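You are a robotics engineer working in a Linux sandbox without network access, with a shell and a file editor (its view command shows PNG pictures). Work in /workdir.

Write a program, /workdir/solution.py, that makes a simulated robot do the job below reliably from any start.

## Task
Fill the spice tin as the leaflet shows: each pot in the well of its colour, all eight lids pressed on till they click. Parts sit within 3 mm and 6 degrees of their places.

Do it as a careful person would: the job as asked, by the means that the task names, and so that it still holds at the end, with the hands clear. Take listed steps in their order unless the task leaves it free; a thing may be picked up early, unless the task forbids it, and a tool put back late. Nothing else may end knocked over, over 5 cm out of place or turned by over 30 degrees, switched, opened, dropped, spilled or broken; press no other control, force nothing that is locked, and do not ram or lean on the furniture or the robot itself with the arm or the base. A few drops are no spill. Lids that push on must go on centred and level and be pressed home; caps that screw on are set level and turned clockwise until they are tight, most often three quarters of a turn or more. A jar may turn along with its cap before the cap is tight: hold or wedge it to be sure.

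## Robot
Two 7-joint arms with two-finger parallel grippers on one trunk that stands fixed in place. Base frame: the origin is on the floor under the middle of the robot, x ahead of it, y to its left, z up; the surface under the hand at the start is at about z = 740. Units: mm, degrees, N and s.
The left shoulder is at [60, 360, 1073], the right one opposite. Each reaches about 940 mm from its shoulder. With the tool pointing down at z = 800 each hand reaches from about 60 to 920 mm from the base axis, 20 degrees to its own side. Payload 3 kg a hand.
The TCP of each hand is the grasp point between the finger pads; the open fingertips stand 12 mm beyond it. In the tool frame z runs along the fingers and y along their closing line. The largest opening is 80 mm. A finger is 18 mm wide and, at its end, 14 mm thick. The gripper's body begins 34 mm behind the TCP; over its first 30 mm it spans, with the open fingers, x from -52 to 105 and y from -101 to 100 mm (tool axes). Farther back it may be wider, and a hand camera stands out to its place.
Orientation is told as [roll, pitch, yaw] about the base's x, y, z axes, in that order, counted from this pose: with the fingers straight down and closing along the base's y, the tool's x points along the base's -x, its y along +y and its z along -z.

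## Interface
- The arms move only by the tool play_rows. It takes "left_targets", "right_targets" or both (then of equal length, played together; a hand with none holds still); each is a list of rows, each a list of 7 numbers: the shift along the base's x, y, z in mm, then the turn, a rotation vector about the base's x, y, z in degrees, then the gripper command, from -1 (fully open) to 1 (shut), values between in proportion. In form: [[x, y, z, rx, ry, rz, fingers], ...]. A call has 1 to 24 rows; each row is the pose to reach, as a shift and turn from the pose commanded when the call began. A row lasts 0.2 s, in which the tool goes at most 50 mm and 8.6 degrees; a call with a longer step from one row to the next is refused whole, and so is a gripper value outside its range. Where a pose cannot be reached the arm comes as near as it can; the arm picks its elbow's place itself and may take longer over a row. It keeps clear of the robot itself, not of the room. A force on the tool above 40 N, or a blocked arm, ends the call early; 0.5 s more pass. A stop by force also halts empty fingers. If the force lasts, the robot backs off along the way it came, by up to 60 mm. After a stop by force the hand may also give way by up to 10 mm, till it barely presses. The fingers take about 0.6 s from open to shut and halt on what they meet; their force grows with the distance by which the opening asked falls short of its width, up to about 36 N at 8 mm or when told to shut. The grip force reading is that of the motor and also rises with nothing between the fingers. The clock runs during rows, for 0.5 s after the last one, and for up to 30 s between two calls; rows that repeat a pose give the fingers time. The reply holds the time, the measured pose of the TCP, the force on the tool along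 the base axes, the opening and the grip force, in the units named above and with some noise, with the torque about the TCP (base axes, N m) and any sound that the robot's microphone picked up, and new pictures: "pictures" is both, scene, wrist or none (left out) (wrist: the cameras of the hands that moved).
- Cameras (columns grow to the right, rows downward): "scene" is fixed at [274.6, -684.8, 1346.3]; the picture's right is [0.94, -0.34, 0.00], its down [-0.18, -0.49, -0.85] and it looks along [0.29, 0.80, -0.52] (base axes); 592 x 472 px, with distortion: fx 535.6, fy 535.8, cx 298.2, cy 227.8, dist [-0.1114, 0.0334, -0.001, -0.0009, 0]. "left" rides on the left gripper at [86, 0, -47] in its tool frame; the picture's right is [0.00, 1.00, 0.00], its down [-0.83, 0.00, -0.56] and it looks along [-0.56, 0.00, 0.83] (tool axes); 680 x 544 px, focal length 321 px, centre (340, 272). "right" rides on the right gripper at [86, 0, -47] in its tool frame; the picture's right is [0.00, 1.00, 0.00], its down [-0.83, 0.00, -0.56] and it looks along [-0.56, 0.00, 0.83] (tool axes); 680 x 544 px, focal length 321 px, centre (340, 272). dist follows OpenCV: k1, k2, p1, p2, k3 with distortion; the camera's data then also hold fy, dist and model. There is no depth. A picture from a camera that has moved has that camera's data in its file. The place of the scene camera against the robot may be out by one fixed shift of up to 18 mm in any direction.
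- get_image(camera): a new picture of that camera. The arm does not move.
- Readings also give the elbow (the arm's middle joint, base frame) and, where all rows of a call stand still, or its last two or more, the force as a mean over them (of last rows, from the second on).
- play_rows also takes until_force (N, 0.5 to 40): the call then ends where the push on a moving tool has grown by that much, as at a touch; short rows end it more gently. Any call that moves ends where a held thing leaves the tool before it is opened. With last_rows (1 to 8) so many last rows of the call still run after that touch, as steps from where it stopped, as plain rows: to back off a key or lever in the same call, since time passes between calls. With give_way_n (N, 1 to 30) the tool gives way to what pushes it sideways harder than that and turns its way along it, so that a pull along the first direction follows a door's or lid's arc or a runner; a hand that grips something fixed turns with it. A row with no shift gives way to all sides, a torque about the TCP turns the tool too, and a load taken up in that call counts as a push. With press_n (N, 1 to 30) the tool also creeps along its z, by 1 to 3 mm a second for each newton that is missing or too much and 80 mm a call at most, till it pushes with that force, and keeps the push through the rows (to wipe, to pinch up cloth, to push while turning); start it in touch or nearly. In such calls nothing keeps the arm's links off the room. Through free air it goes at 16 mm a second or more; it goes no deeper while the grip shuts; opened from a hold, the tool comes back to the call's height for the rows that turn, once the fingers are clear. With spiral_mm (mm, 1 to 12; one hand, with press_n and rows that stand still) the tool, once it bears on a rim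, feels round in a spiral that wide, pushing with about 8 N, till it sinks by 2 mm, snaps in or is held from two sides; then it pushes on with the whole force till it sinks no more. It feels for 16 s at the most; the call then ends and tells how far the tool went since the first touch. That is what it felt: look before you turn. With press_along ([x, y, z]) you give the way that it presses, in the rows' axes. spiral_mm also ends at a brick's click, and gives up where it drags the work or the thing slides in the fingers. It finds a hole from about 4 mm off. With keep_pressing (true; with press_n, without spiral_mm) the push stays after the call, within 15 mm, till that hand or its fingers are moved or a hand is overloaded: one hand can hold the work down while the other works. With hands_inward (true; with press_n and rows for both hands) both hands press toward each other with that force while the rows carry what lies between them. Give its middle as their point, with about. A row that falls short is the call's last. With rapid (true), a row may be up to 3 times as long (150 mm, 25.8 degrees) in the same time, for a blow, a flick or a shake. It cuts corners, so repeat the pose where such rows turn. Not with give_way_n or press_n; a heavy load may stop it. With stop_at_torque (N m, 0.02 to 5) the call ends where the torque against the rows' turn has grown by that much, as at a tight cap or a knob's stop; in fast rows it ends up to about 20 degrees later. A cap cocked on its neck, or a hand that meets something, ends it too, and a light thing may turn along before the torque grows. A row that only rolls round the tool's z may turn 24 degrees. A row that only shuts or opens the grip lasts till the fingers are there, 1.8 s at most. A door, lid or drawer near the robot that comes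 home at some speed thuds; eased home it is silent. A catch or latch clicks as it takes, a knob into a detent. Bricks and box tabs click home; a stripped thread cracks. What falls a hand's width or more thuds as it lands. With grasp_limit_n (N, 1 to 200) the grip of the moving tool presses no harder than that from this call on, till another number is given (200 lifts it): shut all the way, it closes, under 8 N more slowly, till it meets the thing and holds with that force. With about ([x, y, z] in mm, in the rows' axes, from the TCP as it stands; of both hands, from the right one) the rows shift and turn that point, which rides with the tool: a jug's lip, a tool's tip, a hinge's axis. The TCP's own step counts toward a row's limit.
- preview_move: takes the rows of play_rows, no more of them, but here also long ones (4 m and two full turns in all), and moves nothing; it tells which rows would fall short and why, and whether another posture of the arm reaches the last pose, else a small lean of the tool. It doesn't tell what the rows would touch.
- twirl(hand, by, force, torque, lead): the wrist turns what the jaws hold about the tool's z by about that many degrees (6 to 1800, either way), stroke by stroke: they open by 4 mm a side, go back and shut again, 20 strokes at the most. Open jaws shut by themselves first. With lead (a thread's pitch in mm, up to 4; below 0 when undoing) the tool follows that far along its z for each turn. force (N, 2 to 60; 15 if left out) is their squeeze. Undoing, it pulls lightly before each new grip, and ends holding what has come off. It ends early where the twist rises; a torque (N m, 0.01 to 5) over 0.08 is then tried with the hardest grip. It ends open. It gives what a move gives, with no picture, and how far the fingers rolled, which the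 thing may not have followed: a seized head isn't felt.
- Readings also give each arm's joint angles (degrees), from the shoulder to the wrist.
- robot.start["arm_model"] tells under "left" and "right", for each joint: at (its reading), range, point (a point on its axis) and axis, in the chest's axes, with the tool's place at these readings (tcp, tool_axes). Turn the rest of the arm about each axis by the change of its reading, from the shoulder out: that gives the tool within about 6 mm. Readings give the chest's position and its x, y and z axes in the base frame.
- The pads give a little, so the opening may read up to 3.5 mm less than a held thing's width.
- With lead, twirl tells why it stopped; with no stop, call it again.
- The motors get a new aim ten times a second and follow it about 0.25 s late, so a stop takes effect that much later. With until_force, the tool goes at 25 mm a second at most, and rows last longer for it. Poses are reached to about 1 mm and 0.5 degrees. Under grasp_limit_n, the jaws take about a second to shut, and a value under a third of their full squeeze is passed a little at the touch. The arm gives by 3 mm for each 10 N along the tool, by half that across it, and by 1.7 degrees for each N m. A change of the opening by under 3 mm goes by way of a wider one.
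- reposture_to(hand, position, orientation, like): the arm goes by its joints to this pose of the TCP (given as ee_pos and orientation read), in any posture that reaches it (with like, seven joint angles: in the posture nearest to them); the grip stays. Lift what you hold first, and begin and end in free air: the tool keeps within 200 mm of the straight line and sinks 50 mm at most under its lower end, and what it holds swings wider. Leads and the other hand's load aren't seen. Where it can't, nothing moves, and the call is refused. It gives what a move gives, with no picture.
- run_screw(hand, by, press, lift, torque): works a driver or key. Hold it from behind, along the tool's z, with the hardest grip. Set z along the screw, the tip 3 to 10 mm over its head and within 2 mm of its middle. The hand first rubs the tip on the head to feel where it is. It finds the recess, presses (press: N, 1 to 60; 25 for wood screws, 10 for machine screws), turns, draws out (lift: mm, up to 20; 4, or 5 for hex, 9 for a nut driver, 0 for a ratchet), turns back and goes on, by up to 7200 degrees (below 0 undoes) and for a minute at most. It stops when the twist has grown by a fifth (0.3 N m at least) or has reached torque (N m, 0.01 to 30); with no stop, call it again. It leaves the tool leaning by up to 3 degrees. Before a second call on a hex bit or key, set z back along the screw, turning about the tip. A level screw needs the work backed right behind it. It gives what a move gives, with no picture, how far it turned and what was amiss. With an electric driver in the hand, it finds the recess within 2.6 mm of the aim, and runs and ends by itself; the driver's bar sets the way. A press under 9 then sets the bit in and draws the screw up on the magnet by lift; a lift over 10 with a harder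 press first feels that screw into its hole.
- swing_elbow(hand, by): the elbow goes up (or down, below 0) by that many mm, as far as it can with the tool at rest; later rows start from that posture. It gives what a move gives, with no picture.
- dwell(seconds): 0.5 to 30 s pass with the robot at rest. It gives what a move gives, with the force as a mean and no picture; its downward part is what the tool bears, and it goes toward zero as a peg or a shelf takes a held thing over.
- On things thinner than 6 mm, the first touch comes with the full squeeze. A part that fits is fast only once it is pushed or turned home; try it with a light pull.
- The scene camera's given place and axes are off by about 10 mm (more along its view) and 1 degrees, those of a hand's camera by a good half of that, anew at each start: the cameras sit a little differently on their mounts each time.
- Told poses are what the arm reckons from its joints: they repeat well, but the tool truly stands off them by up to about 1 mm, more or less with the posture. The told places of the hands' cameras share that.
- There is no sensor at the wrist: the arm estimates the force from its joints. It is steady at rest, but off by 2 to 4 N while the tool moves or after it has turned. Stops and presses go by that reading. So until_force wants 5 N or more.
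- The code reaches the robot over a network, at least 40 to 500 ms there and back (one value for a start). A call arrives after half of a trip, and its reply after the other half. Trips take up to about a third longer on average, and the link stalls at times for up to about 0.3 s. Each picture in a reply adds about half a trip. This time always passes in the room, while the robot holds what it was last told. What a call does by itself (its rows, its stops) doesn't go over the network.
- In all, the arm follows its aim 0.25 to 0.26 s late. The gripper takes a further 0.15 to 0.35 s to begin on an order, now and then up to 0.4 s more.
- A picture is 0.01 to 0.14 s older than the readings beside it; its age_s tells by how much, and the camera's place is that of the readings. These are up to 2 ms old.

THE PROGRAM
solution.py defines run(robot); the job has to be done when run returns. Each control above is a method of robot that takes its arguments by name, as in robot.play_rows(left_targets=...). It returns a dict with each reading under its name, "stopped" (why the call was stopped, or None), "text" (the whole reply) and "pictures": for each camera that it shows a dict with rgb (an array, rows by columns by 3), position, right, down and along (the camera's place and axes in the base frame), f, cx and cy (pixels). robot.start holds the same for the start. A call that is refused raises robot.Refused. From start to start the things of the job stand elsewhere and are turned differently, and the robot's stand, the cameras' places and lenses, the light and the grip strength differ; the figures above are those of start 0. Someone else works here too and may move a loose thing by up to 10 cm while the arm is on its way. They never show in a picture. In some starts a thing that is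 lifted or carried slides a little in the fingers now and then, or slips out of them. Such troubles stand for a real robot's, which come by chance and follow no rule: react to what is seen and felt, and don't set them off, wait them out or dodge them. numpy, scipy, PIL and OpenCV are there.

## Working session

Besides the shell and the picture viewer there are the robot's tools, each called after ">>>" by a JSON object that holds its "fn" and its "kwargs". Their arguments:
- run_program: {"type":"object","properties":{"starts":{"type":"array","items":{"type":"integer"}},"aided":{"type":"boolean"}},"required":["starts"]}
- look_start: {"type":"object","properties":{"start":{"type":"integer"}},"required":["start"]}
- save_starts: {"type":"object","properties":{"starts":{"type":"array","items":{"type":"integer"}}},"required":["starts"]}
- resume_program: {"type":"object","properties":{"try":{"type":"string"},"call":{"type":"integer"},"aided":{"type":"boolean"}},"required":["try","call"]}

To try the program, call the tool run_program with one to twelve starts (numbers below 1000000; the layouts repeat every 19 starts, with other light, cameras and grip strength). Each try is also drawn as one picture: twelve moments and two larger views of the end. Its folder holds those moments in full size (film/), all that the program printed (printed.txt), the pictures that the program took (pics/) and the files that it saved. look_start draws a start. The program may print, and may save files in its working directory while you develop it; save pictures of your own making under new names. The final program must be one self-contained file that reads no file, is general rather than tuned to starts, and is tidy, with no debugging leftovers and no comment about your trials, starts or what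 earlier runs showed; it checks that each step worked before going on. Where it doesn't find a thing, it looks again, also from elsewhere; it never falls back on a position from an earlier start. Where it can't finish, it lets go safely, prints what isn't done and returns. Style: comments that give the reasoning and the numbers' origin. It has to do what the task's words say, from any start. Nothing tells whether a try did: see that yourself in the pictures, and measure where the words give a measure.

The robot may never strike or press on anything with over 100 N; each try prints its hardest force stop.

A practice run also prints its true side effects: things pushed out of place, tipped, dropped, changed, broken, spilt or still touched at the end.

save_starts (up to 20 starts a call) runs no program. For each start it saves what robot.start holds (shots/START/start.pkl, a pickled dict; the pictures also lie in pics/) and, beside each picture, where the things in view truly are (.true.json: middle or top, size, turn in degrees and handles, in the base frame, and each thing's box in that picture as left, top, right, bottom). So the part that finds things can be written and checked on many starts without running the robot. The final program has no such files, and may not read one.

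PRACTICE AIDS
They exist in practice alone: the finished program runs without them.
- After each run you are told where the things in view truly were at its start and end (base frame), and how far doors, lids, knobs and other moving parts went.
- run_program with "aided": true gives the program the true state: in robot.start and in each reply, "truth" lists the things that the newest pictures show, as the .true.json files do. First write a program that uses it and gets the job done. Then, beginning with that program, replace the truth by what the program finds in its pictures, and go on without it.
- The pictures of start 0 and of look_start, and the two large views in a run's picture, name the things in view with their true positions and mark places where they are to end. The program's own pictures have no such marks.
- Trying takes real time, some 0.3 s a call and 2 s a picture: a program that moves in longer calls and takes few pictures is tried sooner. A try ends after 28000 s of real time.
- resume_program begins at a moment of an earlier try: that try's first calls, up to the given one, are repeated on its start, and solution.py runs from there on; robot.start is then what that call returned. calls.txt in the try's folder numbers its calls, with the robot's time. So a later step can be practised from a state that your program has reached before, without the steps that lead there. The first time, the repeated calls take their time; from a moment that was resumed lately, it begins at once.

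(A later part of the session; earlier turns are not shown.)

>>> {"fn": "run_program", "kwargs": {"starts": [186,187,188,189,190,191,192,193,194,195,196,201]}}

```text
start 186: the program ran to its end; ended at 1191 s after 592 calls; force stops 0; side effects: none; picture: runs/032_start186/film.png
truly, at the start (base frame, mm): round spice tin middle [667.0, 102.0, 790.0], turned 1.0 degrees; salt pot middle [514.0, 107.0, 771.0], turned -178.0 degrees; chilli pot middle [436.0, 23.0, 759.0], turned -98.0 degrees; turmeric pot middle [446.0, 424.0, 759.0], turned 117.0 degrees; mustard pot middle [593.0, 343.0, 771.0], turned 30.0 degrees; curry leaf pot middle [454.0, -238.0, 759.0], turned 98.0 degrees; dal pot middle [426.0, 252.0, 759.0], turned -46.0 degrees; cumin pot middle [534.0, -82.0, 771.0], turned 113.0 degrees; small steel measure middle [732.0, 232.0, 757.0], turned 0.0 degrees; purple measure middle [729.0, -72.0, 759.0], turned 0.0 degrees; notched inner plate middle [777.0, 450.0, 762.0], turned 176.0 degrees; pot lid middle [571.0, 556.0, 752.0], turned 7.0 degrees; pot lid middle [518.0, -1.0, 764.0], turned 171.0 degrees; pot lid middle [436.0, 114.0, 752.0], turned -136.0 degrees; pot lid middle [527.0, -231.0, 764.0], turned -4.0 degrees; pot lid middle [535.0, -158.0, 764.0], turned 174.0 degrees
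truly, at the end (base frame, mm): round spice tin middle [724.0, 91.0, 790.0], turned 2.0 degrees; small steel measure middle [727.0, 50.0, 822.0], turned 3.0 degrees; purple measure middle [720.0, 133.0, 824.0], turned 3.0 degrees; notched inner plate middle [724.0, 91.0, 824.0], turned 3.0 degrees; big round lid middle [724.0, 91.0, 842.0], turned -68.0 degrees
salt pot: the tin is not where it was
steel measure: it is not seen to sit right
The tin is filled and shut.

start 187: the program ran to its end; ended at 1224 s after 680 calls; force stops 0; side effects: none; picture: runs/032_start187/film.png
truly, at the start (base frame, mm): round spice tin middle [735.0, 80.0, 790.0], turned -90.0 degrees; salt pot middle [658.0, 543.0, 759.0], turned -179.0 degrees; chilli pot middle [626.0, -185.0, 771.0], turned -87.0 degrees; turmeric pot middle [584.0, 403.0, 771.0], turned -136.0 degrees; mustard pot middle [559.0, 164.0, 771.0], turned 15.0 degrees; curry leaf pot middle [655.0, -401.0, 759.0], turned 163.0 degrees; dal pot middle [483.0, 305.0, 759.0], turned 45.0 degrees; cumin pot middle [470.0, -167.0, 759.0], turned -100.0 degrees; small steel measure middle [476.0, 230.0, 745.0], turned -180.0 degrees; purple measure middle [779.0, -72.0, 759.0], turned 0.0 degrees; notched inner plate middle [767.0, 392.0, 762.0], turned -90.0 degrees; pot lid middle [590.0, 246.0, 764.0], turned 64.0 degrees; pot lid middle [477.0, 455.0, 752.0], turned -58.0 degrees; pot lid middle [567.0, 80.0, 764.0], turned -90.0 degrees; pot lid middle [487.0, 40.0, 752.0], turned -1.0 degrees; pot lid middle [475.0, 122.0, 752.0], turned 72.0 degrees
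truly, at the end (base frame, mm): round spice tin middle [735.0, 80.0, 790.0], turned -90.0 degrees; small steel measure middle [693.0, 79.0, 822.0], turned -90.0 degrees; purple measure middle [778.0, 82.0, 824.0], turned -90.0 degrees; notched inner plate middle [735.0, 80.0, 824.0], turned -90.0 degrees; big round lid middle [735.0, 80.0, 842.0], turned -68.0 degrees
chilli pot: it slipped out of the fingers
inner plate: it slipped out of the fingers
purple measure: it slipped out of the fingers
purple measure: it slipped out of the fingers
steel measure: it is not seen to sit right
The tin is filled and shut.

start 188: the program ran to its end; ended at 834 s after 446 calls; force stops 0; side effects: none; picture: runs/032_start188/film.png
truly, at the start (base frame, mm): round spice tin middle [651.0, 226.0, 790.0], turned 95.0 degrees; salt pot middle [536.0, 656.0, 771.0], turned 15.0 degrees; chilli pot middle [564.0, -22.0, 771.0], turned -14.0 degrees; turmeric pot middle [456.0, 314.0, 759.0], turned -176.0 degrees; mustard pot middle [425.0, 567.0, 759.0], turned 57.0 degrees; curry leaf pot middle [489.0, -109.0, 771.0], turned 53.0 degrees; dal pot middle [423.0, 483.0, 759.0], turned 114.0 degrees; cumin pot middle [593.0, 65.0, 771.0], turned -90.0 degrees; small steel measure middle [708.0, 415.0, 757.0], turned -171.0 degrees; purple measure middle [729.0, 78.0, 759.0], turned 0.0 degrees; notched inner plate middle [759.0, 559.0, 762.0], turned -6.0 degrees; pot lid middle [602.0, 449.0, 764.0], turned 138.0 degrees; pot lid middle [418.0, 123.0, 752.0], turned 76.0 degrees; pot lid middle [422.0, 233.0, 752.0], turned 60.0 degrees; pot lid middle [418.0, 11.0, 752.0], turned 7.0 degrees; pot lid middle [517.0, 74.0, 764.0], turned -90.0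 degrees
truly, at the end (base frame, mm): round spice tin middle [651.0, 226.0, 790.0], turned 95.0 degrees; big round lid middle [651.0, 226.0, 842.0], turned -70.0 degrees
The tin is filled and shut.

start 189: the program ran to its end; ended at 997 s after 521 calls; force stops 0; side effects: none; picture: runs/032_start189/film.png
truly, at the start (base frame, mm): round spice tin middle [790.0, 78.0, 790.0], turned -90.0 degrees; salt pot middle [643.0, 467.0, 771.0], turned -126.0 degrees; chilli pot middle [590.0, -133.0, 771.0], turned -4.0 degrees; turmeric pot middle [543.0, 331.0, 759.0], turned 103.0 degrees; mustard pot middle [618.0, 216.0, 771.0], turned -174.0 degrees; curry leaf pot middle [527.0, -341.0, 759.0], turned -34.0 degrees; dal pot middle [524.0, 446.0, 759.0], turned 137.0 degrees; cumin pot middle [525.0, -232.0, 759.0], turned 167.0 degrees; small steel measure middle [838.0, 230.0, 757.0], turned 0.0 degrees; purple measure middle [823.0, -81.0, 759.0], turned -166.0 degrees; notched inner plate middle [858.0, 448.0, 762.0], turned 14.0 degrees; pot lid middle [630.0, 138.0, 764.0], turned 74.0 degrees; pot lid middle [552.0, -19.0, 752.0], turned -75.0 degrees; pot lid middle [665.0, -72.0, 764.0], turned 99.0 degrees; pot lid middle [634.0, 43.0, 764.0], turned 163.0 degrees; pot lid middle [530.0, 121.0, 752.0], turned 95.0 degrees
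truly, at the end (base frame, mm): round spice tin middle [788.0, 78.0, 790.0], turned -90.0 degrees; small steel measure middle [747.0, 76.0, 822.0], turned -90.0 degrees; purple measure middle [832.0, 79.0, 824.0], turned -90.0 degrees; notched inner plate middle [789.0, 78.0, 824.0], turned -91.0 degrees; big round lid middle [788.0, 78.0, 842.0], turned -65.0 degrees
The tin is filled and shut.

start 190: the program ran to its end; ended at 1031 s after 514 calls; force stops 0; side effects: none; picture: runs/032_start190/film.png
truly, at the start (base frame, mm): round spice tin middle [735.0, 180.0, 790.0], turned -90.0 degrees; salt pot middle [591.0, 503.0, 771.0], turned 25.0 degrees; chilli pot middle [477.0, 57.0, 759.0], turned 161.0 degrees; turmeric pot middle [585.0, 259.0, 771.0], turned 87.0 degrees; mustard pot middle [661.0, 331.0, 771.0], turned 130.0 degrees; curry leaf pot middle [559.0, -243.0, 771.0], turned -158.0 degrees; dal pot middle [556.0, 601.0, 771.0], turned -78.0 degrees; cumin pot middle [643.0, 15.0, 771.0], turned -90.0 degrees; small steel measure middle [782.0, 332.0, 757.0], turned 0.0 degrees; purple measure middle [779.0, 28.0, 759.0], turned 0.0 degrees; notched inner plate middle [793.0, 586.0, 762.0], turned 37.0 degrees; pot lid middle [474.0, 356.0, 752.0], turned 172.0 degrees; pot lid middle [494.0, 269.0, 752.0], turned 3.0 degrees; pot lid middle [578.0, 373.0, 764.0], turned 99.0 degrees; pot lid middle [479.0, -34.0, 752.0], turned -112.0 degrees; pot lid middle [588.0, -154.0, 764.0], turned 3.0 degrees
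truly, at the end (base frame, mm): round spice tin middle [735.0, 180.0, 790.0], turned -90.0 degrees; small steel measure middle [693.0, 179.0, 822.0], turned -91.0 degrees; purple measure middle [776.0, 182.0, 824.0], turned -90.0 degrees; notched inner plate middle [735.0, 180.0, 824.0], turned -90.0 degrees; big round lid middle [735.0, 180.0, 842.0], turned 177.0 degrees
dal pot's lid: it is not where it was
The tin is filled and shut.

start 191: the program ran to its end; ended at 1605 s after 817 calls; force stops 0; side effects: none; picture: runs/032_start191/film.png
truly, at the start (base frame, mm): round spice tin middle [685.0, 130.0, 790.0], turned -90.0 degrees; salt pot middle [484.0, 597.0, 759.0], turned -44.0 degrees; chilli pot middle [517.0, -104.0, 771.0], turned -90.0 degrees; turmeric pot middle [537.0, 265.0, 771.0], turned 21.0 degrees; mustard pot middle [431.0, 259.0, 759.0], turned 90.0 degrees; curry leaf pot middle [435.0, -107.0, 759.0], turned -73.0 degrees; dal pot middle [470.0, 461.0, 767.0], turned -147.0 degrees; cumin pot middle [593.0, -35.0, 771.0], turned -90.0 degrees; small steel measure middle [638.0, 300.0, 757.0], turned 179.0 degrees; purple measure middle [729.0, -22.0, 759.0], turned 0.0 degrees; notched inner plate middle [666.0, 437.0, 762.0], turned 95.0 degrees; pot lid middle [460.0, 350.0, 758.0], turned -172.0 degrees; pot lid middle [418.0, 87.0, 752.0], turned -33.0 degrees; pot lid middle [517.0, 130.0, 764.0], turned -90.0 degrees; pot lid middle [508.0, 0.0, 764.0], turned 99.0 degrees; pot lid middle [418.0, -20.0, 752.0], turned 15.0 degrees
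truly, at the end (base frame, mm): round spice tin middle [686.0, 129.0, 790.0], turned -90.0 degrees; small steel measure middle [644.0, 128.0, 822.0], turned -90.0 degrees; purple measure middle [728.0, 130.0, 824.0], turned -90.0 degrees; notched inner plate middle [685.0, 129.0, 824.0], turned -90.0 degrees; big round lid middle [686.0, 129.0, 842.0], turned -70.0 degrees
salt pot: it slipped out of the fingers
curry leaf pot: it is not where it was
inner plate: it slipped out of the fingers
steel measure: it slipped out of the fingers
steel measure: it slipped out of the fingers
steel measure: it slipped out of the fingers
The tin is filled and shut.

start 192: the program ran to its end; ended at 516 s after 315 calls; force stops 0; side effects: none; picture: runs/032_start192/film.png
truly, at the start (base frame, mm): round spice tin middle [685.0, 30.0, 790.0], turned -90.0 degrees; salt pot middle [510.0, 498.0, 759.0], turned 17.0 degrees; chilli pot middle [424.0, -49.0, 759.0], turned 155.0 degrees; turmeric pot middle [541.0, 322.0, 771.0], turned -43.0 degrees; mustard pot middle [439.0, 141.0, 759.0], turned -12.0 degrees; curry leaf pot middle [607.0, -200.0, 771.0], turned -91.0 degrees; dal pot middle [600.0, 499.0, 759.0], turned 162.0 degrees; cumin pot middle [433.0, -384.0, 759.0], turned 76.0 degrees; small steel measure middle [732.0, 182.0, 757.0], turned 0.0 degrees; purple measure middle [729.0, -122.0, 759.0], turned 0.0 degrees; notched inner plate middle [717.0, 342.0, 762.0], turned -90.0 degrees; pot lid middle [440.0, 60.0, 752.0], turned -115.0 degrees; pot lid middle [433.0, 303.0, 752.0], turned -29.0 degrees; pot lid middle [528.0, 59.0, 764.0], turned -136.0 degrees; pot lid middle [433.0, -180.0, 752.0], turned 139.0 degrees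; pot lid middle [517.0, -126.0, 764.0], turned -90.0 degrees
truly, at the end (base frame, mm): round spice tin middle [685.0, 30.0, 790.0], turned -90.0 degrees; salt pot middle [528.0, 579.0, 759.0], turned 17.0 degrees; chilli pot middle [424.0, -49.0, 759.0], turned 155.0 degrees; turmeric pot middle [541.0, 322.0, 771.0], turned -43.0 degrees; mustard pot middle [439.0, 141.0, 759.0], turned -12.0 degrees; curry leaf pot middle [607.0, -200.0, 771.0], turned -91.0 degrees; dal pot middle [600.0, 499.0, 759.0], turned 162.0 degrees; cumin pot middle [433.0, -384.0, 759.0], turned 76.0 degrees; purple measure middle [729.0, -122.0, 759.0], turned 0.0 degrees; notched inner plate middle [717.0, 342.0, 762.0], turned -90.0 degrees; pot lid middle [440.0, 60.0, 752.0], turned -115.0 degrees; pot lid middle [433.0, 303.0, 752.0], turned -29.0 degrees; pot lid middle [528.0, 59.0, 764.0], turned -136.0 degrees; pot lid middle [433.0, -180.0, 752.0], turned 139.0 degrees; pot lid middle [517.0, -126.0, 764.0], turned -90.0 degrees; pot lid middle [510.0, -388.0, 764.0], turned -11.0 degrees
salt pot: it is not where it was
salt pot: the hand cannot get at it
salt pot: the hand cannot get at it
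salt pot: the hand cannot get at it
salt pot: the hand cannot get at it
salt pot: the hand cannot get at it
salt pot: the hand cannot get at it
salt pot: the hand cannot get at it
salt pot: the hand cannot get at it
salt pot: the hand cannot get at it
salt pot: the hand cannot get at it
salt pot: the hand cannot get at it
Stopped: the salt pot could not be put in.
Not done: salt pot, chilli pot, turmeric pot, mustard pot, curry leaf pot, dal pot, cumin pot, salt pot's lid, chilli pot's lid, turmeric pot's lid, mustard pot's lid, curry leaf pot's lid, dal pot's lid, cumin pot's lid, inner plate, purple measure, steel measure, big lid

start 193: the program ran to its end; ended at 1075 s after 547 calls; force stops 0; side effects: none; picture: runs/032_start193/film.png
truly, at the start (base frame, mm): round spice tin middle [685.0, 80.0, 790.0], turned -90.0 degrees; salt pot middle [589.0, 427.0, 771.0], turned 51.0 degrees; chilli pot middle [453.0, -156.0, 759.0], turned -26.0 degrees; turmeric pot middle [512.0, 173.0, 771.0], turned 68.0 degrees; mustard pot middle [435.0, 171.0, 759.0], turned 70.0 degrees; curry leaf pot middle [543.0, -120.0, 771.0], turned 37.0 degrees; dal pot middle [595.0, 324.0, 771.0], turned -33.0 degrees; cumin pot middle [505.0, -44.0, 771.0], turned -3.0 degrees; small steel measure middle [781.0, 285.0, 757.0], turned -60.0 degrees; purple measure middle [729.0, -72.0, 759.0], turned 0.0 degrees; notched inner plate middle [765.0, 469.0, 762.0], turned 76.0 degrees; pot lid middle [517.0, 314.0, 764.0], turned -90.0 degrees; pot lid middle [505.0, 72.0, 764.0], turned 36.0 degrees; pot lid middle [431.0, 385.0, 752.0], turned 14.0 degrees; pot lid middle [430.0, 251.0, 752.0], turned -69.0 degrees; pot lid middle [423.0, -241.0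, 752.0], turned -114.0 degrees
truly, at the end (base frame, mm): round spice tin middle [686.0, 80.0, 790.0], turned -90.0 degrees; small steel measure middle [644.0, 79.0, 822.0], turned -90.0 degrees; purple measure middle [728.0, 81.0, 824.0], turned -90.0 degrees; notched inner plate middle [686.0, 80.0, 824.0], turned -90.0 degrees; big round lid middle [686.0, 80.0, 842.0], turned -67.0 degrees
salt pot: it is not seen to sit right
chilli pot: it slipped out of the fingers
The tin is filled and shut.

start 194: the program ran to its end; ended at 932 s after 518 calls; force stops 0; side effects: none; picture: runs/032_start194/film.png
truly, at the start (base frame, mm): round spice tin middle [679.0, 142.0, 790.0], turned -90.0 degrees; salt pot middle [562.0, 523.0, 771.0], turned -109.0 degrees; chilli pot middle [426.0, -35.0, 759.0], turned 1.0 degrees; turmeric pot middle [453.0, 50.0, 759.0], turned 143.0 degrees; mustard pot middle [450.0, 501.0, 759.0], turned 103.0 degrees; curry leaf pot middle [560.0, -44.0, 771.0], turned -144.0 degrees; dal pot middle [526.0, 342.0, 771.0], turned 157.0 degrees; cumin pot middle [555.0, -343.0, 759.0], turned 156.0 degrees; small steel measure middle [699.0, 283.0, 757.0], turned -3.0 degrees; purple measure middle [678.0, 2.0, 759.0], turned 178.0 degrees; notched inner plate middle [734.0, 500.0, 762.0], turned -12.0 degrees; pot lid middle [428.0, 366.0, 752.0], turned -55.0 degrees; pot lid middle [434.0, 139.0, 752.0], turned -121.0 degrees; pot lid middle [419.0, 263.0, 752.0], turned 154.0 degrees; pot lid middle [427.0, -184.0, 752.0], turned 53.0 degrees; pot lid middle [522.0, 192.0, 764.0], turned 108.0 degrees
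truly, at the end (base frame, mm): round spice tin middle [679.0, 142.0, 790.0], turned -89.0 degrees; small steel measure middle [638.0, 140.0, 822.0], turned -90.0 degrees; purple measure middle [721.0, 144.0, 824.0], turned -89.0 degrees; notched inner plate middle [680.0, 141.0, 824.0], turned -89.0 degrees; big round lid middle [679.0, 142.0, 842.0], turned -67.0 degrees
salt pot: it is not where it was
The tin is filled and shut.

start 195: the program ran to its end; ended at 983 s after 561 calls; force stops 0; side effects: none; picture: runs/032_start195/film.png
truly, at the start (base frame, mm): round spice tin middle [685.0, 80.0, 790.0], turned -90.0 degrees; salt pot middle [506.0, 548.0, 759.0], turned 23.0 degrees; chilli pot middle [611.0, -65.0, 771.0], turned 5.0 degrees; turmeric pot middle [437.0, 170.0, 759.0], turned 179.0 degrees; mustard pot middle [445.0, 97.0, 759.0], turned -89.0 degrees; curry leaf pot middle [435.0, -316.0, 759.0], turned 83.0 degrees; dal pot middle [471.0, 452.0, 767.0], turned -134.0 degrees; cumin pot middle [433.0, -219.0, 759.0], turned -124.0 degrees; small steel measure middle [581.0, 342.0, 757.0], turned -173.0 degrees; purple measure middle [729.0, -72.0, 759.0], turned 0.0 degrees; notched inner plate middle [787.0, 461.0, 762.0], turned 133.0 degrees; pot lid middle [595.0, 247.0, 764.0], turned -90.0 degrees; pot lid middle [517.0, 158.0, 764.0], turned -90.0 degrees; pot lid middle [517.0, 80.0, 764.0], turned -90.0 degrees; pot lid middle [438.0, 282.0, 752.0], turned 83.0 degrees; pot lid middle [465.0, -15.0, 759.0], turned -51.0 degrees
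truly, at the end (base frame, mm): round spice tin middle [685.0, 80.0, 790.0], turned -90.0 degrees; small steel measure middle [642.0, 79.0, 822.0], turned -90.0 degrees; purple measure middle [726.0, 82.0, 824.0], turned -90.0 degrees; notched inner plate middle [684.0, 80.0, 824.0], turned -90.0 degrees; big round lid middle [685.0, 80.0, 842.0], turned -70.0 degrees
cumin pot: it is not where it was
big lid: it slipped out of the fingers
The tin is filled and shut.

start 196: the program ran to its end; ended at 944 s after 476 calls; force stops 0; side effects: none; picture: runs/032_start196/film.png
truly, at the start (base frame, mm): round spice tin middle [735.0, 180.0, 790.0], turned -90.0 degrees; salt pot middle [644.0, 330.0, 771.0], turned -53.0 degrees; chilli pot middle [596.0, -104.0, 771.0], turned 20.0 degrees; turmeric pot middle [484.0, 546.0, 759.0], turned 138.0 degrees; mustard pot middle [556.0, 422.0, 771.0], turned 90.0 degrees; curry leaf pot middle [510.0, -128.0, 765.0], turned 166.0 degrees; dal pot middle [571.0, 633.0, 765.0], turned 77.0 degrees; cumin pot middle [484.0, 125.0, 759.0], turned 92.0 degrees; small steel measure middle [771.0, 361.0, 757.0], turned -4.0 degrees; purple measure middle [685.0, 12.0, 759.0], turned -174.0 degrees; notched inner plate middle [751.0, 518.0, 762.0], turned 97.0 degrees; pot lid middle [468.0, 364.0, 752.0], turned -72.0 degrees; pot lid middle [567.0, 258.0, 764.0], turned -90.0 degrees; pot lid middle [482.0, 248.0, 752.0], turned 43.0 degrees; pot lid middle [820.0, 34.0, 764.0], turned 88.0 degrees; pot lid middle [479.0, 13.0, 752.0], turned -81.0 degrees
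truly, at the end (base frame, mm): round spice tin middle [735.0, 180.0, 790.0], turned -90.0 degrees; small steel measure middle [692.0, 178.0, 822.0], turned -90.0 degrees; purple measure middle [777.0, 180.0, 824.0], turned -88.0 degrees; notched inner plate middle [734.0, 179.0, 824.0], turned -90.0 degrees; big round lid middle [735.0, 180.0, 842.0], turned 174.0 degrees
The tin is filled and shut.

start 201: the program ran to its end; ended at 1016 s after 556 calls; force stops 0; side effects: none; picture: runs/032_start201/film.png
truly, at the start (base frame, mm): round spice tin middle [785.0, 130.0, 790.0], turned -90.0 degrees; salt pot middle [564.0, 595.0, 759.0], turned -15.0 degrees; chilli pot middle [621.0, -55.0, 771.0], turned 166.0 degrees; turmeric pot middle [656.0, 316.0, 771.0], turned 84.0 degrees; mustard pot middle [736.0, 305.0, 771.0], turned 96.0 degrees; curry leaf pot middle [662.0, -244.0, 771.0], turned -12.0 degrees; dal pot middle [540.0, 251.0, 759.0], turned -112.0 degrees; cumin pot middle [542.0, -159.0, 759.0], turned -169.0 degrees; small steel measure middle [541.0, 466.0, 752.0], turned 161.0 degrees; purple measure middle [829.0, -22.0, 759.0], turned 0.0 degrees; notched inner plate middle [747.0, 475.0, 762.0], turned -164.0 degrees; pot lid middle [556.0, 373.0, 758.0], turned 34.0 degrees; pot lid middle [538.0, -2.0, 752.0], turned 22.0 degrees; pot lid middle [605.0, 99.0, 764.0], turned 1.0 degrees; pot lid middle [643.0, -139.0, 764.0], turned -78.0 degrees; pot lid middle [523.0, 86.0, 752.0], turned 143.0 degrees
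truly, at the end (base frame, mm): round spice tin middle [785.0, 134.0, 790.0], turned -90.0 degrees; big round lid middle [785.0, 134.0, 842.0], turned -63.0 degrees
curry leaf pot: it slipped out of the fingers
The tin is filled and shut.
```

```bash
cd /workdir && ls runs | tail -20 && ls runs/032_start192 runs/032_start192/pics | head -80 && cat runs/032_start192/printed.txt && wc -l src/*
```

```text
030_start170
030_start171
031_start172
031_start174
031_start177
031_start179
031_start181
031_start183
032_start186
032_start187
032_start188
032_start189
032_start190
032_start191
032_start192
032_start193
032_start194
032_start195
032_start196
032_start201
runs/032_start192:
calls.txt
film
film.png
pics
printed.txt
solution.py

runs/032_start192/pics:
000_left.json
000_left.png
000_right.json
000_right.png
000_scene.json
000_scene.png
005_left.json
005_left.png
007_left.json
007_left.png
009_left.json
009_left.png
014_right.json
014_right.png
017_right.json
017_right.png
019_right.json
019_right.png
022_left.json
022_left.png
024_right.json
024_right.png
029_left.json
029_left.png
031_left.json
031_left.png
034_left.json
034_left.png
036_left.json
036_left.png
038_left.json
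038_left.png
041_left.json
041_left.png
043_left.json
043_left.png
046_left.json
046_left.png
049_left.json
049_left.png
053_right.json
053_right.png
056_right.json
056_right.png
058_right.json
058_right.png
060_right.json
060_right.png
063_right.json
063_right.png
065_right.json
065_right.png
073_left.json
073_left.png
075_left.json
075_left.png
081_left.json
081_left.png
084_left.json
084_left.png
086_left.json
086_left.png
088_right.json
088_right.png
091_left.json
091_left.png
093_left.json
093_left.png
095_left.json
095_left.png
099_left.json
salt pot: it is not where it was
salt pot: the hand cannot get at it
salt pot: the hand cannot get at it
salt pot: the hand cannot get at it
salt pot: the hand cannot get at it
salt pot: the hand cannot get at it
salt pot: the hand cannot get at it
salt pot: the hand cannot get at it
salt pot: the hand cannot get at it
salt pot: the hand cannot get at it
salt pot: the hand cannot get at it
salt pot: the hand cannot get at it
Stopped: the salt pot could not be put in.
Not done: salt pot, chilli pot, turmeric pot, mustard pot, curry leaf pot, dal pot, cumin pot, salt pot's lid, chilli pot's lid, turmeric pot's lid, mustard pot's lid, curry leaf pot's lid, dal pot's lid, cumin pot's lid, inner plate, purple measure, steel measure, big lid
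  245 src/a_model.py
  218 src/b_vision.py
  342 src/c_find.py
  258 src/d_plan.py
  132 src/e_arm.py
  666 src/f_job.py
 1861 total
```

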